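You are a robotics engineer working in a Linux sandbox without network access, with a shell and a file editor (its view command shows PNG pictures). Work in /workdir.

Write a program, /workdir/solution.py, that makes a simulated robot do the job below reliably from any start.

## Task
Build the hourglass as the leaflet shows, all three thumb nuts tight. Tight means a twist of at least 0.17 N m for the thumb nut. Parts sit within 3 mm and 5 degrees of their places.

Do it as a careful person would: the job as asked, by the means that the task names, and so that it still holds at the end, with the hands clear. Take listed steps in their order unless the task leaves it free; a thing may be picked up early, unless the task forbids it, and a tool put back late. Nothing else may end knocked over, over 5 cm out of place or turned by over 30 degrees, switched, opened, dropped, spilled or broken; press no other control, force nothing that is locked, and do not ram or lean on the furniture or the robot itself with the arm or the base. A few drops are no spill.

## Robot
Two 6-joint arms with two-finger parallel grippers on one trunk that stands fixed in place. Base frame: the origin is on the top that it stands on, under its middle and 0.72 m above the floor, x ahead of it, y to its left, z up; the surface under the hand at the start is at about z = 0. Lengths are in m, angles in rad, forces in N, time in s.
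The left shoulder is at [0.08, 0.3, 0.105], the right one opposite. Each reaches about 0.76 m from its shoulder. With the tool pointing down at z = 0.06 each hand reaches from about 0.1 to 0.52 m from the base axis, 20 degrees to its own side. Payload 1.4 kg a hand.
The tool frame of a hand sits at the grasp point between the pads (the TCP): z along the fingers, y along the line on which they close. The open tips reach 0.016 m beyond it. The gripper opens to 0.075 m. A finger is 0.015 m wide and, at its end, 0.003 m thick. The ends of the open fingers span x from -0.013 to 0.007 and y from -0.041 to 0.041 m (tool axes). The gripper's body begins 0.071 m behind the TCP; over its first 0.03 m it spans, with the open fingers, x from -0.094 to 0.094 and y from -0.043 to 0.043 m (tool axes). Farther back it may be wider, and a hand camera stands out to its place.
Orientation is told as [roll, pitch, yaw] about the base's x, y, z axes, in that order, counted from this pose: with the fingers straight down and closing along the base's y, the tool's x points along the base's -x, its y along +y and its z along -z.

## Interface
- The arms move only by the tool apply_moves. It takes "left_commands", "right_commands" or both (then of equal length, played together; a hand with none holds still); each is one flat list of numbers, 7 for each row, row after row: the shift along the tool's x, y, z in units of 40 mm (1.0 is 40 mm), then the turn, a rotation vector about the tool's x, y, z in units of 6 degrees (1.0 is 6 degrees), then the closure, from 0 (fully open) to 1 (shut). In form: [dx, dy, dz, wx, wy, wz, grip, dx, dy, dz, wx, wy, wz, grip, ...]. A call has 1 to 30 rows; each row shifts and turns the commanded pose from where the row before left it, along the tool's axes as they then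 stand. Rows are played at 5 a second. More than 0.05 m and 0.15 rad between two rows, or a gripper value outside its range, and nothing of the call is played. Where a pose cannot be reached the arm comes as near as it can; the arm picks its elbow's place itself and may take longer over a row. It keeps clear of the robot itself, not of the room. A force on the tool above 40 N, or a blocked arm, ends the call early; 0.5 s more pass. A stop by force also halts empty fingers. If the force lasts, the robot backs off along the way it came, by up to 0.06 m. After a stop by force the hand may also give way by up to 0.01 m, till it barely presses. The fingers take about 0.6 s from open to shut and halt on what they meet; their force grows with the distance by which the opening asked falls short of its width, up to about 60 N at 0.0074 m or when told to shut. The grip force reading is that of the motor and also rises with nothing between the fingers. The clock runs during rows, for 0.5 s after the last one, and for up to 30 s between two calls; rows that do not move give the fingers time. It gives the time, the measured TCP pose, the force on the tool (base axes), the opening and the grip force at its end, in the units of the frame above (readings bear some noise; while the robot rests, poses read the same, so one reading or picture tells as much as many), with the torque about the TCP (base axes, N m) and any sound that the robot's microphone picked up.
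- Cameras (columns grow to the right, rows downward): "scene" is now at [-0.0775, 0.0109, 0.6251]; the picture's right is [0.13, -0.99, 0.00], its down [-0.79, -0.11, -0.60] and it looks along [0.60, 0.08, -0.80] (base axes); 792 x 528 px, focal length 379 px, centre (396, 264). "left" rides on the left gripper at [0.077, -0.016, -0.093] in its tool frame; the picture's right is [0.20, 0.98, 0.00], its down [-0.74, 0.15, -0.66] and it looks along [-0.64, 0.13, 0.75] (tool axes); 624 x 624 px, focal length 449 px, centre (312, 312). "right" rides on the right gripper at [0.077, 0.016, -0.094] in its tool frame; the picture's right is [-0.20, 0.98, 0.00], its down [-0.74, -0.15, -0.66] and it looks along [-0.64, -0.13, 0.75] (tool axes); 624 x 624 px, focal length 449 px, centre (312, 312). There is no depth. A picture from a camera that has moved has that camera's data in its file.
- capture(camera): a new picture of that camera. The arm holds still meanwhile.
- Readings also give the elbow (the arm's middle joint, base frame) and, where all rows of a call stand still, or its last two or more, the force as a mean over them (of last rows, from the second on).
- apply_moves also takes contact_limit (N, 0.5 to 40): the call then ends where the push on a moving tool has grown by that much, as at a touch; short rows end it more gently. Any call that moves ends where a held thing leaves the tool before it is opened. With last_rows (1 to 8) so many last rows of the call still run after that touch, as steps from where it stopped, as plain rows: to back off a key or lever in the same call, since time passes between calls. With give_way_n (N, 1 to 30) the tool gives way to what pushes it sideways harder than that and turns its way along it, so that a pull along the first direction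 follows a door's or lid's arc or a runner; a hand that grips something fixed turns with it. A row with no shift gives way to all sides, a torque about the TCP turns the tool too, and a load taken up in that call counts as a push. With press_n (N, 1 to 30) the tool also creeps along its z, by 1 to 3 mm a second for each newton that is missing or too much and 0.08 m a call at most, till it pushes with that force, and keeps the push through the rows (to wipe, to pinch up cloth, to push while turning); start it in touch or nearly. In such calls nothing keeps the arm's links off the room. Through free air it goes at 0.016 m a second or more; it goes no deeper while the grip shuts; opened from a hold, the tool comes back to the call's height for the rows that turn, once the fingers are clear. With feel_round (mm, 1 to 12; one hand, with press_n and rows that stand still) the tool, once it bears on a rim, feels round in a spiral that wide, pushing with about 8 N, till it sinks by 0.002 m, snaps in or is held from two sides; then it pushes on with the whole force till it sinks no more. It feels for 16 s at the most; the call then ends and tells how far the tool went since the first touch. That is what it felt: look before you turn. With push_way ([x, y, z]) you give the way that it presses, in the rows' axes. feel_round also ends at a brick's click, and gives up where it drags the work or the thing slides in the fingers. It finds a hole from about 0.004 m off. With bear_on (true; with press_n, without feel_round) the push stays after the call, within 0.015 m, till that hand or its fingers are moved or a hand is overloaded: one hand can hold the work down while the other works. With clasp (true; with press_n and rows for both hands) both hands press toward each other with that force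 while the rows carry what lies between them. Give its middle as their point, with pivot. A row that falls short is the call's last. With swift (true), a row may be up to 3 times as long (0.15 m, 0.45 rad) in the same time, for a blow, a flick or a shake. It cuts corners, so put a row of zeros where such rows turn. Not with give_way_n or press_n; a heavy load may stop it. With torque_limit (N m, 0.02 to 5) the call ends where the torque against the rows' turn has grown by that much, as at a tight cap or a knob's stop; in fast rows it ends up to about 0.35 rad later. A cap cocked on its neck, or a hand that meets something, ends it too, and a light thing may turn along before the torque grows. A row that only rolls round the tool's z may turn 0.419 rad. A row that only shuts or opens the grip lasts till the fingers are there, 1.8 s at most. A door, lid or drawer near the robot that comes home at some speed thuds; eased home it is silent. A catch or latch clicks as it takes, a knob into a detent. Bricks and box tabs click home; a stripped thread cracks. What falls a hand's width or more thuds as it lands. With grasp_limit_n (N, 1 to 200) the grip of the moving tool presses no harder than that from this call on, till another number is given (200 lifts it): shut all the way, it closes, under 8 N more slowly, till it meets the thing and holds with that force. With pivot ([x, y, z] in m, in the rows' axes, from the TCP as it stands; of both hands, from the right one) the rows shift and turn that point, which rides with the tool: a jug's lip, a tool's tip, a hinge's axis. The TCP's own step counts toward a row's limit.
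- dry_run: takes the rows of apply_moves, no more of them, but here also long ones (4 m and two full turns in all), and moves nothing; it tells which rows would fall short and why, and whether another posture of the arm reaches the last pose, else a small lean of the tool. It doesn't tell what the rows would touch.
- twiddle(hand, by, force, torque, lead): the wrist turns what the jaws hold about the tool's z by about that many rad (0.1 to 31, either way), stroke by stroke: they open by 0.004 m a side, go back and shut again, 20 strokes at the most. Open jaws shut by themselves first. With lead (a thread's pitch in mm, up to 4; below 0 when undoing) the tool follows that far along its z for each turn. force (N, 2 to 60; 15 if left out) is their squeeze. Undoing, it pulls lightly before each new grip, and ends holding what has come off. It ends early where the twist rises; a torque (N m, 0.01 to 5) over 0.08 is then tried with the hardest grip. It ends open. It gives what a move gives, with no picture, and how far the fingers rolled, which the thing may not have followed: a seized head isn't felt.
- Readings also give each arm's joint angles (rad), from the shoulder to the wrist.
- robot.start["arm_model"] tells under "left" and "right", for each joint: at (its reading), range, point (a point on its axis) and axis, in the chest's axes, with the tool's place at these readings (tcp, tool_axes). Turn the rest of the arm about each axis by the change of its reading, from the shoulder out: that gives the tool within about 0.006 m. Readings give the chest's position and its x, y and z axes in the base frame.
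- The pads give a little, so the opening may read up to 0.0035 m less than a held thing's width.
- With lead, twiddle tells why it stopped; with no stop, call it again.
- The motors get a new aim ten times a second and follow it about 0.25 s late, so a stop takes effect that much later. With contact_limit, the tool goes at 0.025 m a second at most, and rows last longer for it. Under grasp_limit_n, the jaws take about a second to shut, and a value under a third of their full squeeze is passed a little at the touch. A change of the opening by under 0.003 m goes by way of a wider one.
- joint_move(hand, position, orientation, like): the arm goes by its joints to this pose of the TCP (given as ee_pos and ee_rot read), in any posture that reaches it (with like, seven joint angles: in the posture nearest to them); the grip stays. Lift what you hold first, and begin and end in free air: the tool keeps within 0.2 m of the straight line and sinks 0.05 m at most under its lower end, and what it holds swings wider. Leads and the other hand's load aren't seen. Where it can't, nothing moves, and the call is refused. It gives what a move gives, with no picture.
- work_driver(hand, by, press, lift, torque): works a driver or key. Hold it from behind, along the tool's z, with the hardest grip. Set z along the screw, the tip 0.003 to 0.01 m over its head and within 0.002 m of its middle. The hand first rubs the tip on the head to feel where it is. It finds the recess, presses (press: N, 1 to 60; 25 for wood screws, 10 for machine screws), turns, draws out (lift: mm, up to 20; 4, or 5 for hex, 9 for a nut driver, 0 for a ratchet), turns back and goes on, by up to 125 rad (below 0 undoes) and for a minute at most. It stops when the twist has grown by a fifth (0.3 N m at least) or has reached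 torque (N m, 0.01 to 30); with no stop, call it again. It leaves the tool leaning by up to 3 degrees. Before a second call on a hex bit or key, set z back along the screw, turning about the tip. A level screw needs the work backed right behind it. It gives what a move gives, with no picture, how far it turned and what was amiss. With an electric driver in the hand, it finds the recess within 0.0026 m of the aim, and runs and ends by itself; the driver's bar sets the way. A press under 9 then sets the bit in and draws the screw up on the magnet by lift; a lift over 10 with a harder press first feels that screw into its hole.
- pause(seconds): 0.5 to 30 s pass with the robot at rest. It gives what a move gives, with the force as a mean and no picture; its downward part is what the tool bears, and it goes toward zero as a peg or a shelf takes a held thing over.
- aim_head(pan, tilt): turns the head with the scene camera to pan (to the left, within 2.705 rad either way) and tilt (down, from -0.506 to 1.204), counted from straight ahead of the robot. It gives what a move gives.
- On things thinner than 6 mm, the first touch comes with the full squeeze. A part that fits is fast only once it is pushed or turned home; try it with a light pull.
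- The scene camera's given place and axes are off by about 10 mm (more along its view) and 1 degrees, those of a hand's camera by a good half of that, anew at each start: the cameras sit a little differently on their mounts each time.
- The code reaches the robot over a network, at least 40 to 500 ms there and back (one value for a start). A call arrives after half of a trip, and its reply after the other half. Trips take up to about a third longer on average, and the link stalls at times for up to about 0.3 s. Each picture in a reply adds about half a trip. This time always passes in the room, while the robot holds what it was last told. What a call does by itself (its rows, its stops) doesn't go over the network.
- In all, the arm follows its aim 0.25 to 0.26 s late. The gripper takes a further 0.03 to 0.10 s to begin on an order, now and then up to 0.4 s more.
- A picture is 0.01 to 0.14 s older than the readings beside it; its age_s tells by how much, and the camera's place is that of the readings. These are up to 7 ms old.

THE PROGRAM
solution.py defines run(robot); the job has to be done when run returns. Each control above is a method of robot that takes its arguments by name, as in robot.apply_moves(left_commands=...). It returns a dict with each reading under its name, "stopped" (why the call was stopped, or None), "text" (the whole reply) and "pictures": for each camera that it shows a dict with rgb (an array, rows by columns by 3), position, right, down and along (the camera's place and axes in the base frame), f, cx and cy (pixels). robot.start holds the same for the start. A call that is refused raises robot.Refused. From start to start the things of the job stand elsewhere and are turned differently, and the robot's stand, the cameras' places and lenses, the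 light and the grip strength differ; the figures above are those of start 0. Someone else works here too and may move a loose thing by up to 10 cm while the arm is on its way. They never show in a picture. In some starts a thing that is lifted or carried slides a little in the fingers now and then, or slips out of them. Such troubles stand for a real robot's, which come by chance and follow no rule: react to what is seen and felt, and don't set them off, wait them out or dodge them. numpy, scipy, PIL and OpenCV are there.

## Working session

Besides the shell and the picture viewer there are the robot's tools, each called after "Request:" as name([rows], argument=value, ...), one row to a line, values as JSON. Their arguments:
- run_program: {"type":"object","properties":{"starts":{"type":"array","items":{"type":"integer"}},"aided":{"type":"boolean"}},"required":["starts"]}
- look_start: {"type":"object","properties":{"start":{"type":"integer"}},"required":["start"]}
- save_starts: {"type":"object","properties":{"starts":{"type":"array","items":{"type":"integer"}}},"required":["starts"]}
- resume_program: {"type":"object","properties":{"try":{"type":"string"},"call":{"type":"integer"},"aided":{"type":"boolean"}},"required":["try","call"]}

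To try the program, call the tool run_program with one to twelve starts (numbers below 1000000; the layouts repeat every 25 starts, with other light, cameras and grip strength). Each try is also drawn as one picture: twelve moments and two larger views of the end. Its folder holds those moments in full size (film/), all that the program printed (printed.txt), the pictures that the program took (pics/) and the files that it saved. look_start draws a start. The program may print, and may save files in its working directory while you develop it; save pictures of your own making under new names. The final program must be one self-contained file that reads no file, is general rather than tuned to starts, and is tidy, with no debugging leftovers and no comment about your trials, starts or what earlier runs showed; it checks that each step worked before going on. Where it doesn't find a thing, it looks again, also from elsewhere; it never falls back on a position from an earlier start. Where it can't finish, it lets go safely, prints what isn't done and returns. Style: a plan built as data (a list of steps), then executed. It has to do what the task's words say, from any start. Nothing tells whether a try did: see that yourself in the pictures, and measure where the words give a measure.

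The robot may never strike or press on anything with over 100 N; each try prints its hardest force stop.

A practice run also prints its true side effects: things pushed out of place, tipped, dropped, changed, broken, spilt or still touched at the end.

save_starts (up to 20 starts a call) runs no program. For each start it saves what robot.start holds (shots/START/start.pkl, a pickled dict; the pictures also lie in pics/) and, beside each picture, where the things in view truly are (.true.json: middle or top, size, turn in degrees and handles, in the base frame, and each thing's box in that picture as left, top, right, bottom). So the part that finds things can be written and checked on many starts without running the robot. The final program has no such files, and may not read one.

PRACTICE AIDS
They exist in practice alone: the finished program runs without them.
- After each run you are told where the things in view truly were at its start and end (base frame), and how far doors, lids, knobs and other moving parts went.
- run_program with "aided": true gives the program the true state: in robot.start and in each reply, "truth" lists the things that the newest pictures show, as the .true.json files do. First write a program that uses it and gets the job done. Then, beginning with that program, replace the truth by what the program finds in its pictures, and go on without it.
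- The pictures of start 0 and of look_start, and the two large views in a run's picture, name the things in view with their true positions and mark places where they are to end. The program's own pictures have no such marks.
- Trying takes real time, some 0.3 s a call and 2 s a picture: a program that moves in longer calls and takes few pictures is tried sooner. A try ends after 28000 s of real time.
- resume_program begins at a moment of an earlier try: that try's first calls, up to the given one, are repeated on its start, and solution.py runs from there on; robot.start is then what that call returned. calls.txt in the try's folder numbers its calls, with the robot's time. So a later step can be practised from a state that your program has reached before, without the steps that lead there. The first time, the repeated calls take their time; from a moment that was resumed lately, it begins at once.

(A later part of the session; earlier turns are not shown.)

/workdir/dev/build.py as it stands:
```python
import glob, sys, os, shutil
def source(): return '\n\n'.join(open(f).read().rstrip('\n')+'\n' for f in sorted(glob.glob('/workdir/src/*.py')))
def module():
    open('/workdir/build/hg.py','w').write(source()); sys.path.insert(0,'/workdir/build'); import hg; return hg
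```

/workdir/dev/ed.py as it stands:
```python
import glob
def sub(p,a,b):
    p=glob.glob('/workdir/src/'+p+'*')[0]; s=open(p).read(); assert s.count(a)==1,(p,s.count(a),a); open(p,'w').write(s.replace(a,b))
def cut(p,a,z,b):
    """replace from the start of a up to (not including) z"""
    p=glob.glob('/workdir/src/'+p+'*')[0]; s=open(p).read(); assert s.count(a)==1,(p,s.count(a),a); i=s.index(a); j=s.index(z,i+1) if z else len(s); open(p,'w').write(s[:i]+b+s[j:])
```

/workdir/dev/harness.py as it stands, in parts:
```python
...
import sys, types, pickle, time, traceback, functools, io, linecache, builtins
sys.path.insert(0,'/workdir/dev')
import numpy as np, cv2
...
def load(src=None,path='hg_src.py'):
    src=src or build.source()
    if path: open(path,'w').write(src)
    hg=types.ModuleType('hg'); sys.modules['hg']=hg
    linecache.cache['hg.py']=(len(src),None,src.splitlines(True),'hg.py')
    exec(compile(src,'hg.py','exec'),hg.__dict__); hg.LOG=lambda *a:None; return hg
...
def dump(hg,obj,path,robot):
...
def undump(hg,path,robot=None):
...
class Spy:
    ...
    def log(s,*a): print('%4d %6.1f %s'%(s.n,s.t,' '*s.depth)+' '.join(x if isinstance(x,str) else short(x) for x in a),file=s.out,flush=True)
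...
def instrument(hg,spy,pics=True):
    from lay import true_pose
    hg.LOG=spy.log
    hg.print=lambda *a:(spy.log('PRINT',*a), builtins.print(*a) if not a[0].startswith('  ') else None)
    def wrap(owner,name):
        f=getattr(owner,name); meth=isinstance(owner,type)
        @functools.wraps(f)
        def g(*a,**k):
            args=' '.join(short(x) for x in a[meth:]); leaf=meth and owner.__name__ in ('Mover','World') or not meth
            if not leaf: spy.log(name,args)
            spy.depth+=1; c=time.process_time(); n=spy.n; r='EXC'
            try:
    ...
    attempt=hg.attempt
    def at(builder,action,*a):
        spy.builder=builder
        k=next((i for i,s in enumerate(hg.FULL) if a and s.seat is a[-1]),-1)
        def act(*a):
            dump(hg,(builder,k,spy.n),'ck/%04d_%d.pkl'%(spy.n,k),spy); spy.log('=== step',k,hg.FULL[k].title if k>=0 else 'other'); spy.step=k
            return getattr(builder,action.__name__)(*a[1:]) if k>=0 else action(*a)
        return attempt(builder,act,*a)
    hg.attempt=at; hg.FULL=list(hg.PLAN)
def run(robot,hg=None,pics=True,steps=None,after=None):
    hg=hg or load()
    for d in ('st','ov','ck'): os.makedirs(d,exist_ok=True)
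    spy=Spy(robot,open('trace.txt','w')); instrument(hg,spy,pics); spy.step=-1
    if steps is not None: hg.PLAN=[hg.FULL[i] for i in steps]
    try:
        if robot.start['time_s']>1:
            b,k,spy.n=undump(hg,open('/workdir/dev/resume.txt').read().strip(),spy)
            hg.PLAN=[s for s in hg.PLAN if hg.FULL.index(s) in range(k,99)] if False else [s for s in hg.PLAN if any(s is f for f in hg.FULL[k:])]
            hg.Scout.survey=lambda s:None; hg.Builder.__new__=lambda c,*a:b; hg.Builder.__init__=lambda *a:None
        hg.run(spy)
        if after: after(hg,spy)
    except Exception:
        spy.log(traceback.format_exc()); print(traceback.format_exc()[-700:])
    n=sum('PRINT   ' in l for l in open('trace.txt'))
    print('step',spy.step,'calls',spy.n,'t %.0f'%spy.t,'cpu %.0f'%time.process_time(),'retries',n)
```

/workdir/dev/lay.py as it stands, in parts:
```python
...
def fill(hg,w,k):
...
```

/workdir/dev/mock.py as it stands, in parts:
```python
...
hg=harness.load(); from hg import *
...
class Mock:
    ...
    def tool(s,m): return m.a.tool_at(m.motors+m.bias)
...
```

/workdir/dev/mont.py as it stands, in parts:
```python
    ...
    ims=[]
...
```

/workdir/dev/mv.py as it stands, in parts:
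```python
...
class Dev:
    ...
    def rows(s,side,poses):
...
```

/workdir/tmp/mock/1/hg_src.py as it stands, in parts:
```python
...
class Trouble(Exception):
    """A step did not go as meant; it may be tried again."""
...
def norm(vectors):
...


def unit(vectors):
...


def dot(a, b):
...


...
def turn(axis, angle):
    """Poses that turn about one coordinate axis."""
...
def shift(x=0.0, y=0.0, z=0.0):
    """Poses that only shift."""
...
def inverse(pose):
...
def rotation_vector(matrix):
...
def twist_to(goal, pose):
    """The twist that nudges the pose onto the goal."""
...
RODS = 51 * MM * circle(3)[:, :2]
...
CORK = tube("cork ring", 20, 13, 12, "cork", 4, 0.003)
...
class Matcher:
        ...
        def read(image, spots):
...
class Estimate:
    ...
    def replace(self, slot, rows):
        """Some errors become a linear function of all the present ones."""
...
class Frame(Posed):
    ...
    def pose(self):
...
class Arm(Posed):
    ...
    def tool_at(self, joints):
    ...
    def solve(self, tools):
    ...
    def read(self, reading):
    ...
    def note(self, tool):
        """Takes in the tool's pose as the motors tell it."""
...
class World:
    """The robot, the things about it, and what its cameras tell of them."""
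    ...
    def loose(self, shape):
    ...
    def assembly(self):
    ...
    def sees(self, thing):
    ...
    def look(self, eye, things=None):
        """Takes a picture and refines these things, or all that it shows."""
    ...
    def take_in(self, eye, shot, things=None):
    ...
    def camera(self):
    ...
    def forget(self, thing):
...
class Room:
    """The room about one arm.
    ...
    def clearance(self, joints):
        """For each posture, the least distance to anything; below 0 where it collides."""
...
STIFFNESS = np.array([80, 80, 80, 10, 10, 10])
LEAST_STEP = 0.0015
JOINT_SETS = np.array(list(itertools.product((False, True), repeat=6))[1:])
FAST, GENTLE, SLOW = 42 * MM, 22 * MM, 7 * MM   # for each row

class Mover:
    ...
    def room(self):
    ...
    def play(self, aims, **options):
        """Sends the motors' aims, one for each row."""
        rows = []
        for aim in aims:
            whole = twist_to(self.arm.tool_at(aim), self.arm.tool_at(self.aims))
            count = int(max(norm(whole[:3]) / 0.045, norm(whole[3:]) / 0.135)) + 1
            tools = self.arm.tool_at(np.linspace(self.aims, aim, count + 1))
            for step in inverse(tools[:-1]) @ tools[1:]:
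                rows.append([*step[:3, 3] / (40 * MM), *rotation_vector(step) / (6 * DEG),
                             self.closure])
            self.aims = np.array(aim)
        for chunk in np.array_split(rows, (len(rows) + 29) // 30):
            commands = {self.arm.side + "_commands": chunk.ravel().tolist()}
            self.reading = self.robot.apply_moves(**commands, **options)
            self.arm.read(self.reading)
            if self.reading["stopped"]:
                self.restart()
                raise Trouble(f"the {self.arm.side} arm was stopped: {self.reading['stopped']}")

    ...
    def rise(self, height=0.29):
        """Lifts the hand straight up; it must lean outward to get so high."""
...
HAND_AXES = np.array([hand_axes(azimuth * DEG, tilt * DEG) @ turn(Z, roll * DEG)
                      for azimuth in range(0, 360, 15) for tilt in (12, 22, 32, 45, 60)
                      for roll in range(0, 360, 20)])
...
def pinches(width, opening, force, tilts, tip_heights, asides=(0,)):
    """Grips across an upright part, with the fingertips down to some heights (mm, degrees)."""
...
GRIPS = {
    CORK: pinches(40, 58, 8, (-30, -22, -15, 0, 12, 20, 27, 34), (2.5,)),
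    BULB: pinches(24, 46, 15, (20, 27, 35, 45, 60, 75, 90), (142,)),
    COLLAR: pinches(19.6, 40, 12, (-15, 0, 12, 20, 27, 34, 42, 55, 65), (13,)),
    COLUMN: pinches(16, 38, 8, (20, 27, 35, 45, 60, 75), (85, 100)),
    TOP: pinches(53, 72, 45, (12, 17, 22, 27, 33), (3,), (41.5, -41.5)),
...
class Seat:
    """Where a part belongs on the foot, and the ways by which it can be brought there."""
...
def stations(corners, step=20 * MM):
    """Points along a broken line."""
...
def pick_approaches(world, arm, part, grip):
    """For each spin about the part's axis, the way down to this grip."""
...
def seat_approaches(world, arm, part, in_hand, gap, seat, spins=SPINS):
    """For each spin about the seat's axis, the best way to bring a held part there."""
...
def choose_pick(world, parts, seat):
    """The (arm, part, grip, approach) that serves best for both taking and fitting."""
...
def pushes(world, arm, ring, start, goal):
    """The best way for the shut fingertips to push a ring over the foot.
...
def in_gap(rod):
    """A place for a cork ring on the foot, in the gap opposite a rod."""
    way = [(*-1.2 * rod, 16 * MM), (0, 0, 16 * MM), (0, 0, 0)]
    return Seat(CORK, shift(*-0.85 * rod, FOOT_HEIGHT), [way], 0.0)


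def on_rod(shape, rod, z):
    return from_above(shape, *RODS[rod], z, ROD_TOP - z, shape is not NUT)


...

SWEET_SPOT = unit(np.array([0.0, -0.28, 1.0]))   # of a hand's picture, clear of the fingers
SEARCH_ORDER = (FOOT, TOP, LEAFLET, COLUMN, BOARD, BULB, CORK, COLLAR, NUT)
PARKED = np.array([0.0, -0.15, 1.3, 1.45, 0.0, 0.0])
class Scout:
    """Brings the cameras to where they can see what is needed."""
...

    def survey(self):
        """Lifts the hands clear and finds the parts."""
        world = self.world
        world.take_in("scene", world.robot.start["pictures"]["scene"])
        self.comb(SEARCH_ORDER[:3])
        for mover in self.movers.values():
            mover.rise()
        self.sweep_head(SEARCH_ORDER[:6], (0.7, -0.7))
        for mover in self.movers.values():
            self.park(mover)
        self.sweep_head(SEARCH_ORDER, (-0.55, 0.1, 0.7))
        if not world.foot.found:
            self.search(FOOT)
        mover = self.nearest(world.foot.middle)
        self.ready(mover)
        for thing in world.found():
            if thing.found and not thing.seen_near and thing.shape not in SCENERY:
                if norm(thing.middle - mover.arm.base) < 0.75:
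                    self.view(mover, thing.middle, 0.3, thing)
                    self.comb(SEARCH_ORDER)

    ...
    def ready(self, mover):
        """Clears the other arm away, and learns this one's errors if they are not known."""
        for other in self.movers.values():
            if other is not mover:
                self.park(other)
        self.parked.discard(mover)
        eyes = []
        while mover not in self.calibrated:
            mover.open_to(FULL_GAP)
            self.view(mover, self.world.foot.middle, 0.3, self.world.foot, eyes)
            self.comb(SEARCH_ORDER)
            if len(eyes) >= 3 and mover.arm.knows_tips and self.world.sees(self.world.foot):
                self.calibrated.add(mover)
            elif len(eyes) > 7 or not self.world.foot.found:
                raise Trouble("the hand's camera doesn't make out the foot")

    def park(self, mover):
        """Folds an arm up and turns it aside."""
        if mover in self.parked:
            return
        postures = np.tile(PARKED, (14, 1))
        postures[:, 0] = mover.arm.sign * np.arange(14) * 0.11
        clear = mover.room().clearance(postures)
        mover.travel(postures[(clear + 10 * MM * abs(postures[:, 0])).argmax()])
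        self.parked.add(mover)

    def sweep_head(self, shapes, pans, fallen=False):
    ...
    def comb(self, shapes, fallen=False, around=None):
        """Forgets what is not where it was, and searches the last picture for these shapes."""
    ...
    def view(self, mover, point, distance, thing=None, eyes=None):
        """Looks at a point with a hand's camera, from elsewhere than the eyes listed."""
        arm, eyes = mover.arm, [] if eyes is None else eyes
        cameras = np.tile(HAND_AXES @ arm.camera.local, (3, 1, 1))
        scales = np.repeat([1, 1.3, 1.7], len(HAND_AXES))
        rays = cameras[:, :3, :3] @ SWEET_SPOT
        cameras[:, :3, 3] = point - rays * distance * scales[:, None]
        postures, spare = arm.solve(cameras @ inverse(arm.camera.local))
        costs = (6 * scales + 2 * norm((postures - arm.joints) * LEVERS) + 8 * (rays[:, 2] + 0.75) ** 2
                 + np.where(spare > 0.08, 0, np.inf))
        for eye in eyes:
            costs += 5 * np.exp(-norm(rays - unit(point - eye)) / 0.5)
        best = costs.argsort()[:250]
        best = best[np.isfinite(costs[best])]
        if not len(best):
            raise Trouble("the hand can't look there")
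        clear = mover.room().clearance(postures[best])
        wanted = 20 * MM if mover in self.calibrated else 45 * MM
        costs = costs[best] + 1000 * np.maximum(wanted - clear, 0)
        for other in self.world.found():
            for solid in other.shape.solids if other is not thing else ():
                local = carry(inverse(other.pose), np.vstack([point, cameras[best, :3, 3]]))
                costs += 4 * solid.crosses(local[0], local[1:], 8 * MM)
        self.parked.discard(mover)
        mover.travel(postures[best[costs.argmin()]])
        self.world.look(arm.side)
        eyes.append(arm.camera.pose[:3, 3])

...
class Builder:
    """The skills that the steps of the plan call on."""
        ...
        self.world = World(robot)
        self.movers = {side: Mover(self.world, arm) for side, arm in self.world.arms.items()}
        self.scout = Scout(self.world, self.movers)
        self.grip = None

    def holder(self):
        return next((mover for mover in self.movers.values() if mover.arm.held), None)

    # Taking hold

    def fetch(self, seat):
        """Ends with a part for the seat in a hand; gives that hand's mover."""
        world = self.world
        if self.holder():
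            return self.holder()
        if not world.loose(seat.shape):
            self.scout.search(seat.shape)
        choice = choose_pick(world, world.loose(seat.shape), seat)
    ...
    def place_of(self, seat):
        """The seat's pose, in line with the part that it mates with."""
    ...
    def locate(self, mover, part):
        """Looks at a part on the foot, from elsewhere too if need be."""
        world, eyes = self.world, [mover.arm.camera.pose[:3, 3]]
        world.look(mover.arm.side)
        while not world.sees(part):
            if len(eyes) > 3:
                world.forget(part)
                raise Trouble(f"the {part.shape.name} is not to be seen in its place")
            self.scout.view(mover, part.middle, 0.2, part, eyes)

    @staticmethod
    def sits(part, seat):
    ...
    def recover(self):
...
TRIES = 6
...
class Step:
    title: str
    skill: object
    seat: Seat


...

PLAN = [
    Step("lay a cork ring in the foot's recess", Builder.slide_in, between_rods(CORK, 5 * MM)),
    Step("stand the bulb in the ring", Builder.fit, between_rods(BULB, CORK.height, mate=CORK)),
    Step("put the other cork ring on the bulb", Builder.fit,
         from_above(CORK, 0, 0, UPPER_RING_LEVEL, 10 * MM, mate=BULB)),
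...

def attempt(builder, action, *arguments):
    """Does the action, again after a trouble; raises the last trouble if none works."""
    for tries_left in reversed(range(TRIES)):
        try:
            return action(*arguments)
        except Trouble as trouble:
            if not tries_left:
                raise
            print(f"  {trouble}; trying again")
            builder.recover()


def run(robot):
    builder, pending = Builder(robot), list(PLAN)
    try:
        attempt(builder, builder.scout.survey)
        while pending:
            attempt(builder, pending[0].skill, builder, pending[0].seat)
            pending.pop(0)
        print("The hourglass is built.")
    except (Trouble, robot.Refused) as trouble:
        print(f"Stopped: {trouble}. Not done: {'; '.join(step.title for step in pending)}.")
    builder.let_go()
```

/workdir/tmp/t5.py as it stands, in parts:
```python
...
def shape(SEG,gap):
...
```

```bash
cd /workdir; cat > tmp/e1.py <<'E'
import sys; sys.path.insert(0,'/workdir/dev')
from ed import *
sub('90','''SWEET_SPOT = unit(np.array([0.0, -0.28, 1.0]))   # of a hand's picture, clear of the fingers
''','''CLEAR_RAYS = unit(np.array([[0, -0.28, 1], [0, -0.52, 1], [-0.4, -0.45, 1], [0.4, -0.45, 1]]))
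''')
cut('90','''    def survey(self):''','''        self.sweep_head(SEARCH_ORDER[:6]''','''    def lift_hands(self):
        self.world.take_in("scene", self.world.robot.start["pictures"]["scene"])
        self.comb(SEARCH_ORDER[:3])
        for mover in self.movers.values():
            mover.rise()

    def survey(self):
        """Finds the parts, first with the head's camera and then from nearer by."""
        world = self.world
''')
sub('90','''        cameras = np.tile(HAND_AXES @ arm.camera.local, (3, 1, 1))
        scales = np.repeat([1, 1.3, 1.7], len(HAND_AXES))
        rays = cameras[:, :3, :3] @ SWEET_SPOT
''','''        axes, spots, sizes = np.indices((len(HAND_AXES), len(CLEAR_RAYS), 3)).reshape(3, -1)
        cameras, scales = (HAND_AXES @ arm.camera.local)[axes], 1.3 ** sizes
        rays = dot(cameras[:, :3, :3], CLEAR_RAYS[spots, None])
''')
sub('90','''                 + np.where(spare > 0.08, 0, np.inf))''','''                 + 2 * (spots > 0) + np.where(spare > 0.08, 0, np.inf))''')
sub('90','''        if not len(best):
            raise Trouble("the hand can't look there")
''','''        if not len(best):
            return
''')
sub('90','''        eyes = []
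        while mover not in self.calibrated:
''','''        eyes = []
        for views in range(8 * (mover not in self.calibrated)):
''')
cut('90','''            if len(eyes) >= 3 and mover''','''    def park''','''            if views >= 2 and mover.arm.knows_tips and self.world.sees(self.world.foot):
                self.calibrated.add(mover)
                break
            if not self.world.foot.found:
                break
        if mover not in self.calibrated:
            raise Trouble("the hand's camera doesn't make out the foot")

''')
sub('92','''        world, eyes = self.world, [mover.arm.camera.pose[:3, 3]]
        world.look(mover.arm.side)
        while not world.sees(part):
            if len(eyes) > 3:
                world.forget(part)
                raise Trouble(f"the {part.shape.name} is not to be seen in its place")
            self.scout.view(mover, part.middle, 0.2, part, eyes)
''','''        world, eyes = self.world, [mover.arm.camera.pose[:3, 3]]
        world.look(mover.arm.side)
        for _ in range(3):
            if not world.sees(part):
                self.scout.view(mover, part.middle, 0.2, part, eyes)
        if not world.sees(part):
            world.forget(part)
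            raise Trouble(f"the {part.shape.name} is not to be seen in its place")
''')
sub('92','''    # Taking hold
''','''    def lift_hands(self, _):
        self.scout.lift_hands()

    def survey(self, _):
        self.scout.survey()

    # Taking hold
''')
sub('95','''    seat: Seat
''','''    seat: Seat = None
''')
sub('95','''PLAN = [
''','''PLAN = [
    Step("lift the hands clear", Builder.lift_hands),
    Step("find the parts", Builder.survey),
''')
cut('95','def attempt','def run','''def attempt(builder, step):
    """Does the step, again after a trouble; raises the last trouble if no try works."""
    for tries_left in reversed(range(TRIES)):
        try:
            return step.skill(builder, step.seat)
        except Trouble as trouble:
            if not tries_left:
                raise
            print(f"  {trouble}; trying again")
            builder.recover()


''')
sub('95','''        attempt(builder, builder.scout.survey)
''','')
sub('95','''attempt(builder, pending[0].skill, builder, pending[0].seat)''','attempt(builder, pending[0])')
s=open('/workdir/dev/harness.py').read()
i=s.index('    def at(builder'); j=s.index('    hg.attempt=at')
s=s[:i]+'''    def at(builder,step):
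        spy.builder=builder; k=next(i for i,s in enumerate(hg.FULL) if s is step)
        def act(b,seat):
            dump(hg,(builder,k,spy.n),'ck/%04d_%d.pkl'%(spy.n,k),spy); spy.log('=== step',k,step.title); spy.step=k
            return getattr(builder,step.skill.__name__)(seat)
        return attempt(builder,hg.Step(step.title,act,step.seat))
'''+s[j:]
s=s.replace("hg.PLAN=[s for s in hg.PLAN if hg.FULL.index(s) in range(k,99)] if False else [","hg.PLAN=[").replace("hg.Scout.survey=lambda s:None; ","")
s=s.replace("builtins.print(*a) if","builtins.print(a[0][:160]) if")
open('/workdir/dev/harness.py','w').write(s)
E
python3 tmp/e1.py; time timeout 550 python3 dev/mock.py 1; grep -v look tmp/mock/1/trace.txt | head -n 120 | cut -c1-160
```

```text
Stopped: no cork ring can be taken as it lies. Not done: lay a cork ring in the foot's recess; stand the bulb in the ring; put the other cork ring on the bulb; 
step 2 calls 40 t 93 cpu 26 retries 5
   0    0.0 === step 0 lift the hands clear
   0    0.0 lift_hands None
   0    0.0  lift_hands 
   0    0.0   discover foot cpu 0.0 [407. 128.  92.](-5,-11,-0)
   0    0.0   discover top cpu 0.0 [ 187. -101.    6.](-8,-9,0)
   0    0.0   discover leaflet cpu 0.0 [464.  15. 133.]
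   0    0.0   MOCK unreachable [ 1.01  -0.047  1.41   1.608 -0.01   1.   ]
   0    0.0   MOCK unreachable [ 1.01  -0.047  1.331  1.61  -0.01   1.   ]
   0    0.0   MOCK unreachable [ 1.01  -0.053  1.256  1.665 -0.01   1.   ]
   0    0.0   MOCK unreachable [ 1.01  -0.039  1.172  1.697 -0.01   1.   ]
   0    0.0   MOCK unreachable [ 1.01  -0.021  1.115  1.692 -0.01   1.   ]
   0    0.0   MOCK unreachable [ 1.01  -0.019  1.106  1.696 -0.01   1.   ]
   0    0.0   MOCK unreachable [ 1.01  -0.019  1.106  1.696 -0.01   1.   ]
   2    7.8 === step 1 find the parts
   2    7.8 survey None
   2    7.8  survey 
   2    7.8   sweep_head [foot,top,leaflet,column,board,bulb] [0.7,-0.7]
   4    9.2    discover column cpu 0.0 [579. 330.  65.](5,-7,-2) [531. 289.  66.](2,-8,-1) [484. 248.  68.](-1,-9,1)
   4    9.2    discover bulb cpu 0.0 [539. 420.  78.](1,-10,2)
   6   10.6    MOCK unreachable [ 1.01  -0.041  1.133  1.734 -0.01   1.   ]
   6   10.6    MOCK unreachable [ 1.01  -0.041  1.133  1.734 -0.01   1.   ]
   6   10.6    MOCK unreachable [ 1.028  0.078  0.975  1.734 -0.011  0.972]
   6   10.6    MOCK unreachable [ 1.044  0.207  0.795  1.745 -0.011  0.942]
   6   10.6    MOCK unreachable [ 1.075  0.187  0.826  1.734 -0.009  0.889]
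   6   10.6    MOCK unreachable [ 1.105  0.169  0.852  1.725 -0.006  0.837]
   6   10.6    MOCK unreachable [ 1.137  0.155  0.873  1.718 -0.007  0.786]
   6   10.6    MOCK unreachable [ 1.168  0.142  0.89   1.711 -0.008  0.735]
   6   10.6    MOCK unreachable [ 1.2    0.132  0.904  1.705 -0.009  0.683]
   6   10.6    MOCK unreachable [ 1.231  0.124  0.914  1.699 -0.01   0.632]
   6   10.6    MOCK unreachable [ 1.262  0.118  0.922  1.694 -0.011  0.58 ]
   6   10.6    MOCK unreachable [ 1.293  0.114  0.926  1.69  -0.012  0.528]
   6   10.6    MOCK unreachable [ 1.313  0.113  0.928  1.687 -0.012  0.492]
   6   10.6    MOCK unreachable [ 1.334  0.112  0.928  1.684 -0.012  0.456]
   6   10.6    MOCK unreachable [ 1.352  0.113  0.927  1.682 -0.012  0.424]
   6   10.6    MOCK unreachable [ 1.359  0.113  0.926  1.681 -0.013  0.411]
   6   10.6    MOCK unreachable [ 1.359  0.113  0.926  1.681 -0.013  0.411]
   7   14.9   travel [ 1.43 -0.15  1.3   1.45  0.    0.  ] -> None calls 1 cpu 0.3
   8   16.8   travel [ 0.   -0.15  1.3   1.45  0.    0.  ] -> None calls 1 cpu 0.5
   8   16.8   sweep_head [foot,top,leaflet,column,board,bulb] [-0.55,0.1,0.7]
  10   18.2    discover ring cpu 0.0 [443. 397.   6.](0,0,-0)
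  10   18.2    discover collar cpu 0.0 [216. 261.  12.](0,0,-1) [336. 322.  12.](1,0,-1) [360. -44.  13.](0,0,-0)
  10   18.2    discover nut cpu 0.0 [293. 364.   9.](0,0,-0) [278. 170.   9.](0,0,-0) [ 85. 151.   9.](0,-0,0)
  14   21.0   ready left
  14   21.0     MOCK unreachable [ 1.359  0.113  0.926  1.681 -0.013  0.411]
  15   22.1    open_to 0.075 -> None calls 1 cpu 0.0
  15   22.1    view left [0.412 0.139 0.092] 0.3 foot []
  15   22.1      MOCK unreachable [ 1.381  0.076  0.973  1.735 -0.034  0.429]
  15   22.1      MOCK unreachable [ 1.381  0.076  0.973  1.735 -0.034  0.429]
  15   22.1      MOCK unreachable [ 1.327  0.156  0.86   1.75  -0.034  0.463]
  15   22.1      MOCK unreachable [ 1.279  0.246  0.731  1.77  -0.033  0.502]
  15   22.1      MOCK unreachable [ 1.236  0.353  0.569  1.805 -0.031  0.546]
  15   22.1      MOCK unreachable [ 1.198  0.542  0.24   1.924 -0.029  0.594]
  15   22.1      MOCK unreachable [ 1.112  0.363  0.602  1.766 -0.013  0.525]
  15   22.1      MOCK unreachable [1.024 0.281 0.768 1.707 0.003 0.454]
  15   22.1      MOCK unreachable [0.935 0.218 0.894 1.668 0.021 0.381]
  15   22.1      MOCK unreachable [0.844 0.166 1.    1.638 0.038 0.306]
  15   22.1      MOCK unreachable [0.751 0.119 1.093 1.614 0.057 0.229]
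  15   22.1      MOCK unreachable [0.656 0.078 1.177 1.592 0.076 0.151]
  15   22.1      MOCK unreachable [0.56  0.04  1.253 1.572 0.096 0.07 ]
  16   28.0     travel [-0.053 -0.075  1.524  1.365  0.46  -0.479] -> None calls 1 cpu 0.8
  18   29.5    open_to 0.075 -> None calls 1 cpu 0.0
  18   29.5    view left [0.412 0.139 0.092] 0.3 foot [[0.191 0.154 0.291]]
  20   37.5     travel [-0.223 -0.036  1.406  1.443  0.201  1.925] -> None calls 2 cpu 0.7
  22   39.0    open_to 0.075 -> None calls 1 cpu 0.0
  22   39.0    view left [0.412 0.139 0.092] 0.3 foot [[0.191 0.154 0.291],[0.257 0.345 0.262]]
  23   43.1     travel [-0.223 -0.037  1.406  1.443  0.201  1.925] -> None calls 1 cpu 0.6
  24   43.5   view left [ 0.195 -0.092  0.006] 0.3 top
  25   49.6    travel [-0.644  0.121  1.829  1.072  0.778 -0.344] -> None calls 1 cpu 0.8
  26   50.0   view left [0.536 0.43  0.078] 0.3 bulb
  28   59.4    travel [ 0.015 -0.168  1.903  0.689 -0.352 -1.772] -> None calls 2 cpu 1.2
  29   59.8   view left [0.293 0.364 0.009] 0.3 nut
  29   59.8     MOCK touch camera marble foot -8.8
  29   59.8     MOCK touch camera marble foot -3.6
  29   59.8     MOCK touch finger walnut column -12.3
  29   59.8     MOCK touch camera marble foot -4.5
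  29   59.8     MOCK touch finger walnut column -14.7
  29   59.8     MOCK touch camera marble foot -3.6
  29   59.8     MOCK touch finger walnut column -13.0
  29   59.8     MOCK touch camera marble foot -7.8
  29   59.8     MOCK touch finger walnut column -14.2
  30   65.9    travel [-0.303 -0.336  1.96   1.43  -0.374 -1.683] -> None calls 1 cpu 0.9
  31   66.3   view left [0.085 0.151 0.009] 0.3 nut
  33   75.3    travel [-0.828 -0.67   2.012  1.455  0.174  1.149] -> None calls 2 cpu 1.0
  34   75.7 === step 2 lay a cork ring in the foot's recess
  34   75.7 slide_in ring
  34   75.7  choose_pick World [ring] ring -> None calls 0 cpu 0.3
  34   75.7  choose_pick World [ring] ring -> None calls 0 cpu 0.3
  34   75.7  choose_pick World [ring] ring -> None calls 0 cpu 0.4
  34   75.7  fetch ring
  34   75.7   choose_pick World [ring] ring -> None calls 0 cpu 0.4
  34   75.7 PRINT   no cork ring can be taken as it lies; trying again
  34   75.7 recover 
  35   77.4  withdraw  -> None calls 1 cpu 0.1
  35   77.4 === step 2 lay a cork ring in the foot's recess
  35   77.4 slide_in ring
  35   77.4  choose_pick World [ring] ring -> None calls 0 cpu 0.5
  35   77.4  choose_pick World [ring] ring -> None calls 0 cpu 0.4
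  35   77.4  choose_pick World [ring] ring -> None calls 0 cpu 0.4
  35   77.4  fetch ring
  35   77.4   choose_pick World [ring] ring -> None calls 0 cpu 0.4
  35   77.4 PRINT   no cork ring can be taken as it lies; trying again
  35   77.4 recover 
  36   79.1  withdraw  -> None calls 1 cpu 0.1
  36   79.1 === step 2 lay a cork ring in the foot's recess
  36   79.1 slide_in ring
  36   79.1  choose_pick World [ring] ring -> None calls 0 cpu 0.5
  36   79.1  choose_pick World [ring] ring -> None calls 0 cpu 0.4
  36   79.1  choose_pick World [ring] ring -> None calls 0 cpu 0.3
  36   79.1  fetch ring
  36   79.1   choose_pick World [ring] ring -> None calls 0 cpu 0.4
  36   79.1 PRINT   no cork ring can be taken as it lies; trying again
  36   79.1 recover 
  37   82.6  withdraw  -> None calls 1 cpu 0.3
  37   82.6 === step 2 lay a cork ring in the foot's recess
  37   82.6 slide_in ring
  37   82.6  choose_pick World [ring] ring -> None calls 0 cpu 0.4
  37   82.6  choose_pick World [ring] ring -> None calls 0 cpu 0.4
  37   82.6  choose_pick World [ring] ring -> None calls 0 cpu 0.3
  37   82.6  fetch ring
  37   82.6   choose_pick World [ring] ring -> None calls 0 cpu 0.4
real	0m26.435s
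user	0m25.738s
sys	0m0.620s
```

```bash
cd /workdir; cat > tmp/e1.py <<'E'
import sys; sys.path.insert(0,'/workdir/dev')
from ed import *
sub('82','''                rows.append([*step[:3, 3] / (40 * MM), *rotation_vector(step) / (6 * DEG),
                             self.closure])''','''                rows.append([*twist_to(step, np.eye(4)) / ROW_UNITS, self.closure])''')
sub('82','''LEAST_STEP = 0.0015
''','''LEAST_STEP = 0.0015
ROW_UNITS = np.repeat([40 * MM, 6 * DEG], 3)
''')
E
python3 tmp/e1.py; time timeout 550 python3 dev/mock.py 1; grep -v look tmp/mock/1/trace.txt | head -n 70 | cut -c1-160
```

```text
Stopped: no cork ring can be taken as it lies. Not done: lay a cork ring in the foot's recess; stand the bulb in the ring; put the other cork ring on the bulb; 
step 2 calls 34 t 69 cpu 25 retries 5
   0    0.0 === step 0 lift the hands clear
   0    0.0 lift_hands None
   0    0.0  lift_hands 
   0    0.0   discover foot cpu 0.0 [407. 128.  92.](-5,-11,-0)
   0    0.0   discover top cpu 0.0 [ 187. -101.    6.](-8,-9,0)
   0    0.0   discover leaflet cpu 0.0 [464.  15. 133.]
   2    7.8 === step 1 find the parts
   2    7.8 survey None
   2    7.8  survey 
   2    7.8   sweep_head [foot,top,leaflet,column,board,bulb] [0.7,-0.7]
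   4    9.2    discover column cpu 0.0 [579. 330.  65.](5,-7,-2) [531. 289.  66.](2,-8,-1) [484. 248.  68.](-1,-9,1)
   4    9.2    discover bulb cpu 0.0 [539. 420.  78.](1,-10,2)
   7   14.3   travel [ 1.43 -0.15  1.3   1.45  0.    0.  ] -> None calls 1 cpu 0.4
   8   16.2   travel [ 0.   -0.15  1.3   1.45  0.    0.  ] -> None calls 1 cpu 0.5
   8   16.2   sweep_head [foot,top,leaflet,column,board,bulb] [-0.55,0.1,0.7]
  10   17.6    discover ring cpu 0.0 [443. 397.   6.](0,-0,-0)
  10   17.6    discover collar cpu 0.0 [216. 261.  13.](0,-0,-0) [335. 322.  12.](0,0,-1) [360. -44.  12.](0,-0,-1)
  10   17.6    discover nut cpu 0.1 [293. 364.   9.](-0,0,-0) [278. 170.   9.](-0,-0,-0) [ 85. 151.   9.](0,-0,-0)
  14   20.4   ready left
  15   21.5    open_to 0.075 -> None calls 1 cpu 0.0
  15   21.5    view left [0.412 0.139 0.092] 0.3 foot []
  16   26.2     travel [ 0.421 -0.207  2.091  1.083  1.038 -1.075] -> None calls 1 cpu 0.6
  18   27.7    open_to 0.075 -> None calls 1 cpu 0.0
  18   27.7    view left [0.412 0.139 0.092] 0.3 foot [[0.272 0.267 0.321]]
  19   32.8     travel [-0.778 -0.152  1.601  1.274 -0.381 -1.744] -> None calls 1 cpu 0.7
  21   34.3    open_to 0.075 -> None calls 1 cpu 0.0
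  21   34.3    view left [0.412 0.139 0.092] 0.3 foot [[0.272 0.267 0.321],[0.234 0.018 0.3  ]]
  22   41.2     travel [-0.223 -0.036  1.405  1.444  0.201  1.925] -> None calls 1 cpu 1.4
  23   41.6   view left [0.216 0.261 0.013] 0.3 collar
  24   44.9    travel [ 0.076 -0.537  1.921  1.435  0.213  1.612] -> None calls 1 cpu 0.6
  25   45.3   view left [0.085 0.151 0.009] 0.3 nut
  26   49.0    travel [-0.825 -0.67   2.013  1.456  0.175  1.152] -> None calls 1 cpu 0.7
  27   49.4 === step 2 lay a cork ring in the foot's recess
  27   49.4 slide_in ring
  27   49.4  choose_pick World [ring] ring -> None calls 0 cpu 0.5
  27   49.4  choose_pick World [ring] ring -> None calls 0 cpu 0.4
  27   49.4  choose_pick World [ring] ring -> None calls 0 cpu 0.4
  27   49.4  fetch ring
  27   49.4   choose_pick World [ring] ring -> None calls 0 cpu 0.4
  27   49.4 PRINT   no cork ring can be taken as it lies; trying again
  27   49.4 recover 
  28   50.9  withdraw  -> None calls 1 cpu 0.1
  28   50.9 === step 2 lay a cork ring in the foot's recess
  28   50.9 slide_in ring
  28   50.9  choose_pick World [ring] ring -> None calls 0 cpu 0.5
  28   50.9  choose_pick World [ring] ring -> None calls 0 cpu 0.5
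  28   50.9  choose_pick World [ring] ring -> None calls 0 cpu 0.5
  28   50.9  fetch ring
  28   50.9   choose_pick World [ring] ring -> None calls 0 cpu 0.5
  28   50.9 PRINT   no cork ring can be taken as it lies; trying again
  28   50.9 recover 
  29   52.4  withdraw  -> None calls 1 cpu 0.1
  29   52.4 === step 2 lay a cork ring in the foot's recess
  29   52.4 slide_in ring
  29   52.4  choose_pick World [ring] ring -> None calls 0 cpu 0.4
  29   52.4  choose_pick World [ring] ring -> None calls 0 cpu 0.4
  29   52.4  choose_pick World [ring] ring -> None calls 0 cpu 0.4
  29   52.4  fetch ring
  29   52.4   choose_pick World [ring] ring -> None calls 0 cpu 0.5
  29   52.4 PRINT   no cork ring can be taken as it lies; trying again
  29   52.4 recover 
  30   53.9  withdraw  -> None calls 1 cpu 0.1
  30   53.9 === step 2 lay a cork ring in the foot's recess
  30   53.9 slide_in ring
  30   53.9  choose_pick World [ring] ring -> None calls 0 cpu 0.5
  30   53.9  choose_pick World [ring] ring -> None calls 0 cpu 0.5
  30   53.9  choose_pick World [ring] ring -> None calls 0 cpu 0.5
  30   53.9  fetch ring
  30   53.9   choose_pick World [ring] ring -> None calls 0 cpu 0.5
  30   53.9 PRINT   no cork ring can be taken as it lies; trying again
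real	0m25.358s
user	0m24.694s
sys	0m0.628s
```

```bash
cd /workdir; cat > dev/ck.py <<'E'
import sys, glob; sys.path.insert(0,'/workdir/dev')
import harness, numpy as np
hg=harness.load(path=None)
def ck(pattern):
    b,k,n=harness.undump(hg,sorted(glob.glob(pattern))[0]); return b
E
cat > tmp/t7.py <<'E'
import sys; sys.path.insert(0,'/workdir/dev')
from ck import *; from hg import *
b=ck('tmp/mock/1/ck/0027*'); w=b.world; arm=w.arms['left']; c=w.loose(CORK)[0]
for g in GRIPS[CORK]:
    p=[a.cost for a in pick_approaches(w,arm,c,g)]
    print('tilt %.0f'%np.degrees(np.arccos(-g.tool[2,2])),min(p),[min(a.cost for a in seat_approaches(w,arm,c,inverse(g.tool),g.width+.008,in_gap(r))) for r in RODS])
for r in RODS: print(pushes(w,arm,w.foot,b.place_of(in_gap(r))[:3,3],w.foot.middle)[0])
E
python3 tmp/t7.py; ls tmp/*.py; cat tmp/t3.py | head -60
```

```text
tilt 30 1.4041224383806061 [inf, inf, inf]
tilt 22 1.2760263697024063 [inf, inf, inf]
tilt 15 1.1579889765669953 [inf, inf, inf]
tilt 0 1.2655762397200958 [inf, inf, inf]
tilt 12 3.351333825739841 [inf, inf, inf]
tilt 20 1.2530821094063709 [inf, inf, inf]
tilt 27 0.44107994840701276 [inf, inf, inf]
tilt 34 0.5577082622862144 [inf, inf, inf]
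3.273799431690443
inf
1.7959250553271042
tmp/c.py
tmp/cal.py
tmp/cal2.py
tmp/cal3.py
tmp/cal4.py
tmp/e1.py
tmp/fing.py
tmp/fr.py
tmp/g.py
tmp/n.py
tmp/pl.py
tmp/rect.py
tmp/t1.py
tmp/t2.py
tmp/t3.py
tmp/t4.py
tmp/t5.py
tmp/t6.py
tmp/t7.py
tmp/tab.py
import sys; sys.path.insert(0,'/workdir/dev')
import build, pickle, time, numpy as np, lay
hg=build.module(); np.set_printoptions(precision=3,suppress=True,linewidth=200)
from hg import *
class R: pass
seats=[between_rods(CORK,5*MM),between_rods(BULB,12*MM),from_above(CORK,0,0,.155,.01)]+[on_rod(COLLAR,i,FOOT_HEIGHT) for i in range(3)]+[on_rod(COLUMN,i,COLUMN_FOOT) for i in range(3)]+[from_above(TOP,0,0,TOP_LEVEL,ROD_TOP-TOP_LEVEL)]+[on_rod(NUT,i,NUT_LEVEL) for i in range(3)]
SEL=eval(sys.argv[1])
for k in map(int,sys.argv[2:]):
    r=R(); r.start=pickle.load(open(f'shots/{k}/start.pkl','rb')); w=World(r); lay.fill(hg,w,k); t0=time.process_time(); out=[]
    for a in w.arms.values(): a.note(a.tool_at(np.array([a.sign*1.3,-.2,1.6,1.2,0,0])))
    for si,seat in enumerate(seats):
        if si not in SEL:
            parts=[t for t in w.all_of(seat.shape) if t.found and not t.fitted]
            if parts: parts[0].put(w.foot,seat.pose,doubt(1,1)); parts[0].fitted=True
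            continue
        parts=[t for t in w.all_of(seat.shape) if t.found and not t.fitted]
        if not parts: out.append('-'); continue
        c=choose_pick(w,parts,seat)
        if c is None: out.append(seat.shape.name.split()[-1][:4].upper()+'!!'); part=parts[0]
        else:
            arm,part,grip,pick=c; L=min(seat_approaches(w,arm,part,inverse(grip.tool),grip.width+.008,seat),key=lambda l:l.cost)
            tilt=np.degrees(np.arctan2(grip.tool[0,2],-grip.tool[2,2]))
            out.append('%s%.0f:%.1f+%.1f'%(arm.side[0],tilt,pick.cost,L.cost-L.way[-1,2]/.025)+('v%.0f'%(L.way[-1,2]*1000) if seat.slides else '/%.0f'%(L.way[0,2]*1000)))
        part.put(w.foot,seat.pose,doubt(1,1)); part.fitted=True
    print(k,' '.join(out),'%.0fs'%(time.process_time()-t0),flush=True)
```

```bash
cd /workdir; cat > tmp/t7.py <<'E'
import sys; sys.path.insert(0,'/workdir/dev')
from ck import *; from hg import *
b=ck('tmp/mock/1/ck/0027*'); w=b.world; arm=w.arms['left']; c=w.loose(CORK)[0]
print(w.foot.pose)
for g in GRIPS[CORK]+pinches(40,58,8,(45,55),(2.5,)):
  out=[]
  for r in RODS:
    seat=in_gap(r); room=Room(w,arm,.048,(c,inverse(g.tool)),grazed=w.assembly())
    way=stations(seat.ways[0]); poses=shift(*way.T)@(seat.pose@turn(Z,SPINS))[:,None]
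    j,sp=arm.solve(w.foot.pose@poses@g.tool); cl=np.where(sp>.035,room.clearance(j),-1)
    i=cl[:,-1].argmax(); out.append((cl[i]*1000).round())
  print('tilt %.0f'%np.degrees(np.arctan2(g.tool[0,2],-g.tool[2,2])),*out)
E
python3 tmp/t7.py; cat tmp/t5.py
```

```text
[[ 0.    -1.    -0.     0.412]
 [ 1.     0.    -0.     0.139]
 [ 0.    -0.     1.    -0.   ]
 [ 0.     0.     0.     1.   ]]
tilt -30 [-1000.    -9.     2.    12.     6.     6.] [-19. -16. -17. -15.  -8.  -8.] [21. 27. 21.  7. -4. -4.]
tilt -22 [-1000. -1000.     1.    10.     8.     7.] [-23. -21. -20. -19. -12. -12.] [21. 13.  2. -2. -8. -8.]
tilt -15 [-1000. -1000.     2.     8.     9.    10.] [-1000. -1000. -1000. -1000. -1000.    -6.] [  7.  -3. -13.  -5.  -9.  -9.]
tilt 0 [-10.  -5.   1.   8.   1.   1.] [-1000.    -7.     1.     3.    -4.    -4.] [ -6. -17. -17. -17. -16. -17.]
tilt 12 [-14. -10.  -5.   1.  -4.  -4.] [-14. -10.  -9.   1.  -4.  -4.] [ 1. -7. -7. -7. -7. -7.]
tilt 20 [-12. -14. -13.  -8.  -7.  -7.] [-13. -14. -11.  -1.  -6.  -6.] [14. -2. -7. -7. -7. -7.]
tilt 27 [26. 23. 13.  3. -6. -6.] [-11.   0.   3.  -2.  -9.  -9.] [21. 23. 13.  3. -6. -6.]
tilt 34 [-1000.    14.    11.     3.    -4.    -4.] [-11.   0.   1.  -5.  -9.  -9.] [20. 19. 11.  3. -4. -4.]
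tilt 45 [-1000. -1000. -1000.     3.    -4.    -4.] [-21. -14.  -7.  -7.  -9.  -9.] [13. 15. 17. 13. -2. -2.]
tilt 55 [-1000.     4.    -3.    -3.    -6.    -6.] [-1000.   -22.   -16.    -8.    -9.   -11.] [-6. -8. -6.  7.  8.  1.]
import sys; sys.path.insert(0,'/workdir/dev')
import build, pickle, numpy as np, cv2, glob
from mont import mont
from scipy.optimize import least_squares
from scipy.sparse import lil_matrix
hg=build.module(); from hg import *
np.set_printoptions(precision=2,suppress=True,linewidth=200)
class R: pass
# segments (x,y,z mm) ; pad edges have y=0
SEG=np.array([[[4.5,0,14.5],[-5.5,0,13]],[[-10,0,8],[-19,0,-3]],[[6.2,2.3,14],[6.3,5.6,-4]]],float)
def shape(SEG,gap):
    sh=Shape('f',.016,.04,'black',1.2*MM)
    for s in (1,-1):
        for i,(a,b) in enumerate(SEG):
            a,b=[(p*MM+[0,gap/2,0])*[1,s,1] for p in (a,b)]
            n=unit(np.array([1.,0,-1]))
            sh.line(a,b,n,n)
    return sh
pics=[]
for f in sorted(glob.glob('shots/*/start.pkl')):
    r=R(); r.start=pickle.load(open(f,'rb')); w=World(r)
    for side in ('left','right'): pics.append((f,side,Picture(r.start['pictures'][side]),w.arms[side].mount,r.start[side+'_finger_gap']))
def segs(SEG,gap): return [(i,(a*MM+[0,gap/2,0])*[1,s,1],(b*MM+[0,gap/2,0])*[1,s,1]) for s in (1,-1) for i,(a,b) in enumerate(SEG)]
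sig=doubt(5.5,5.5,.45,.45); tw=np.zeros((len(pics),6))
for k,(f,side,P,M,gap) in enumerate(pics):
    A=twist_axes(inverse(M)); cov=A@np.diag(doubt(5.5,5.5,.01,.01)**2)@A.T
    s=Matcher(P,shape(SEG,.075)).fit(inverse(M),cov); tw[k,:3]=inverse(s.pose)[:3,3]-M[:3,3]; P.maps.clear()
for it,reach in enumerate((5,3,2,2)):
    obs=[]
    for k,(f,side,P,M,gap) in enumerate(pics):
        C=inverse(nudge(M,tw[k])); o=[]
        for i,a,b in segs(SEG,.075):
            q=P.project(carry(C,np.linspace(a,b,12))); n=unit((q[-1]-q[0])[::-1]*[1,-1]); off,st=P.nearest_edges(q,np.tile(n,(12,1)),reach); o.append(q+off[:,None]*n)
        obs.append(o)
    S0=SEG.copy()
    def unpack(z):
        S=S0.copy(); S[0,:,2]+=z[:2]; S[1,:,0]+=z[2:4]; S[2,:,:2]+=z[4:8].reshape(2,2); return S,z[8:].reshape(-1,6)*sig
    def res(z):
        S,t=unpack(z); out=[]
        for k,(f,side,P,M,gap) in enumerate(pics):
            C=inverse(nudge(M,t[k]))
            for (i,a,b),o in zip(segs(S,.075),obs[k]):
                q=P.project(carry(C,np.array([a,b]))); out.append((o-q[0])@unit((q[1]-q[0])[::-1]*[1,-1])/.5)
            out.append(t[k]/sig)
        return np.concatenate(out)
    sp=lil_matrix((78*len(pics),8+6*len(pics))); sp[:,:8]=1
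    for k in range(len(pics)): sp[78*k:78*k+78,8+6*k:14+6*k]=1
    o=least_squares(res,np.r_[np.zeros(8),(tw/sig).ravel()],jac_sparsity=sp,loss='soft_l1',max_nfev=25)
    SEG,tw=unpack(o.x); r=o.fun.reshape(len(pics),78)[:,:72].reshape(-1,6,12)*.5
    print(SEG.reshape(3,6),'med',np.median(abs(r)),'mean',tw.mean(0)*1000,'sd',tw.std(0)*1000)
print(np.median(r[0::2],0)); print(np.median(abs(r).reshape(len(pics),-1),1))
print('L',tw[0::2].mean(0)*1000,'R',tw[1::2].mean(0)*1000)
for k,p in enumerate(pics):
    if p[0].split('/')[1] in('1','7','8') and p[1]=='left': print(p[0],tw[k]*1000)
```

```bash
cd /workdir; cat > tmp/e1.py <<'E'
import sys; sys.path.insert(0,'/workdir/dev')
from ed import *
cut('85','''    way = [(*-1.2 * rod, 16 * MM)''','''def on_rod''','''    ways = [[(*-out * rod, up * MM), (0, 0, 12 * MM), (0, 0, 0)]
            for out, up in ((0.6, 30), (0.8, 14), (0, 55))]
    return Seat(CORK, shift(*-1.08 * rod, FOOT_HEIGHT), ways, 0.0)


''')
sub('85','pinches(40, 58, 8, (-30, -22, -15, 0, 12, 20, 27, 34), (2.5,))','pinches(40, 58, 8, (-30, -22, -15, 0, 12, 20, 27, 34, 40, 45), (2.5,))')
E
python3 tmp/e1.py; cat > tmp/t8.py <<'E'
import sys; sys.path.insert(0,'/workdir/dev')
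from ck import *; from hg import *
import lay,pickle,time
class R: pass
for k in map(int,sys.argv[1:]):
    r=R(); r.start=pickle.load(open(f'shots/{k}/start.pkl','rb')); w=World(r); lay.fill(hg,w,k); t0=time.process_time(); out=[]
    for a in w.arms.values(): a.note(a.tool_at(np.array([a.sign*1.3,-.15,1.3,1.45,0,0])))
    for rod in RODS:
        seat=in_gap(rod); c=choose_pick(w,w.loose(CORK),seat); s='--'
        if c:
            arm,part,grip,pick=c; L=min(seat_approaches(w,arm,part,inverse(grip.tool),grip.width+.008,seat),key=lambda l:l.cost)
            s='%s%.0f:%.1f+%.1f'%(arm.side[0],np.degrees(np.arctan2(grip.tool[0,2],-grip.tool[2,2])),pick.cost,L.cost)
        P=[]
        for arm in w.arms.values():
            c,tool=pushes(w,arm,w.foot,(w.foot.pose@seat.pose)[:3,3],w.foot.middle)
            P.append(c-3*norm((arm.solve(tool)[0]-arm.joints)*LEVERS))
        out.append('%-16s push %4.1f'%(s,min(P)))
    print(k,' | '.join(out),'%.0fs'%(time.process_time()-t0),flush=True)
E
(python3 tmp/t8.py $(seq 0 12) > tmp/o1 &  python3 tmp/t8.py $(seq 13 24) > tmp/o2; wait); cat tmp/o1 tmp/o2
```

```text
0 l0:5.2+1.7       push  1.4 | l45:2.1+1.6      push  0.5 | l-30:2.3+0.8     push  0.1 4s
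1 l-30:1.4+1.3     push  1.0 | l12:0.7+6.2      push  inf | l45:2.1+1.3      push  0.1 5s
2 l-15:1.1+0.7     push  0.1 | l-15:1.1+1.1     push  0.2 | --               push  inf 4s
3 l12:0.7+6.1      push  inf | l-30:1.4+1.4     push  0.2 | l-30:1.4+0.7     push  0.1 4s
4 l0:0.9+1.9       push  1.5 | l0:0.9+1.7       push  0.0 | l45:2.1+1.7      push  0.3 5s
5 l-30:1.4+1.2     push  0.3 | l-15:1.1+0.7     push  0.1 | l0:0.9+3.1       push  6.3 5s
6 l-22:1.3+0.6     push  0.0 | l-22:1.3+0.8     push  0.1 | l0:2.0+1.8       push  4.5 4s
7 l-15:1.2+0.7     push -0.0 | l0:0.9+1.8       push  3.1 | r-15:1.6+0.8     push  0.0 10s
8 l12:0.7+6.4      push  inf | l-15:1.2+0.9     push  0.0 | l-15:1.2+0.7     push  0.1 4s
9 l0:0.9+2.1       push  0.3 | l0:0.9+1.8       push  0.1 | l45:2.1+1.3      push  0.1 6s
10 r34:0.6+5.9      push  2.2 | l-30:1.4+3.9     push  1.8 | l-30:1.4+2.3     push  0.0 7s
11 r34:0.6+5.9      push  2.5 | l-30:1.4+3.8     push  2.8 | l45:2.1+1.3      push  0.0 6s
12 l-30:1.4+3.5     push  3.2 | l20:0.6+6.4      push  inf | l45:2.1+1.3      push  0.1 3s
13 l0:0.9+1.7       push  3.7 | l45:2.1+1.5      push  0.3 | l-15:1.1+0.9     push  0.3 6s
14 l0:1.0+1.6       push  0.3 | l-30:1.4+1.5     push  4.8 | l-15:1.2+0.7     push  0.1 5s
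15 l0:0.9+2.5       push  0.1 | l0:0.9+1.8       push  0.1 | --               push  inf 5s
16 l12:0.7+6.2      push  inf | l-30:1.4+1.6     push  0.2 | l-15:1.1+0.9     push  0.1 4s
17 l-15:1.1+1.0     push -0.0 | l-30:1.4+2.3     push  0.4 | l45:2.1+1.4      push  0.3 4s
18 l-30:1.4+2.4     push  0.1 | l12:0.7+7.5      push  inf | l-15:1.2+5.2     push  inf 5s
19 l-15:1.1+0.7     push  0.1 | l12:0.7+6.2      push  5.3 | l-22:1.3+0.8     push  0.0 4s
20 l0:0.9+1.7       push  3.5 | l-30:1.4+0.7     push  0.4 | l-15:1.2+0.7     push  0.1 6s
21 l45:2.1+1.3      push  0.1 | l0:0.9+2.3       push  1.7 | l0:0.9+1.7       push  1.0 6s
22 r-15:1.2+0.7     push  0.2 | r-15:1.2+1.0     push  1.3 | r-15:1.2+0.7     push  0.4 6s
23 l-30:1.4+2.4     push  0.0 | l12:0.7+8.0      push  inf | l-15:1.1+1.0     push  0.1 5s
24 l0:0.9+1.8       push  0.8 | l12:0.7+7.2      push  inf | l-15:1.1+0.8     push  0.4 6s
```

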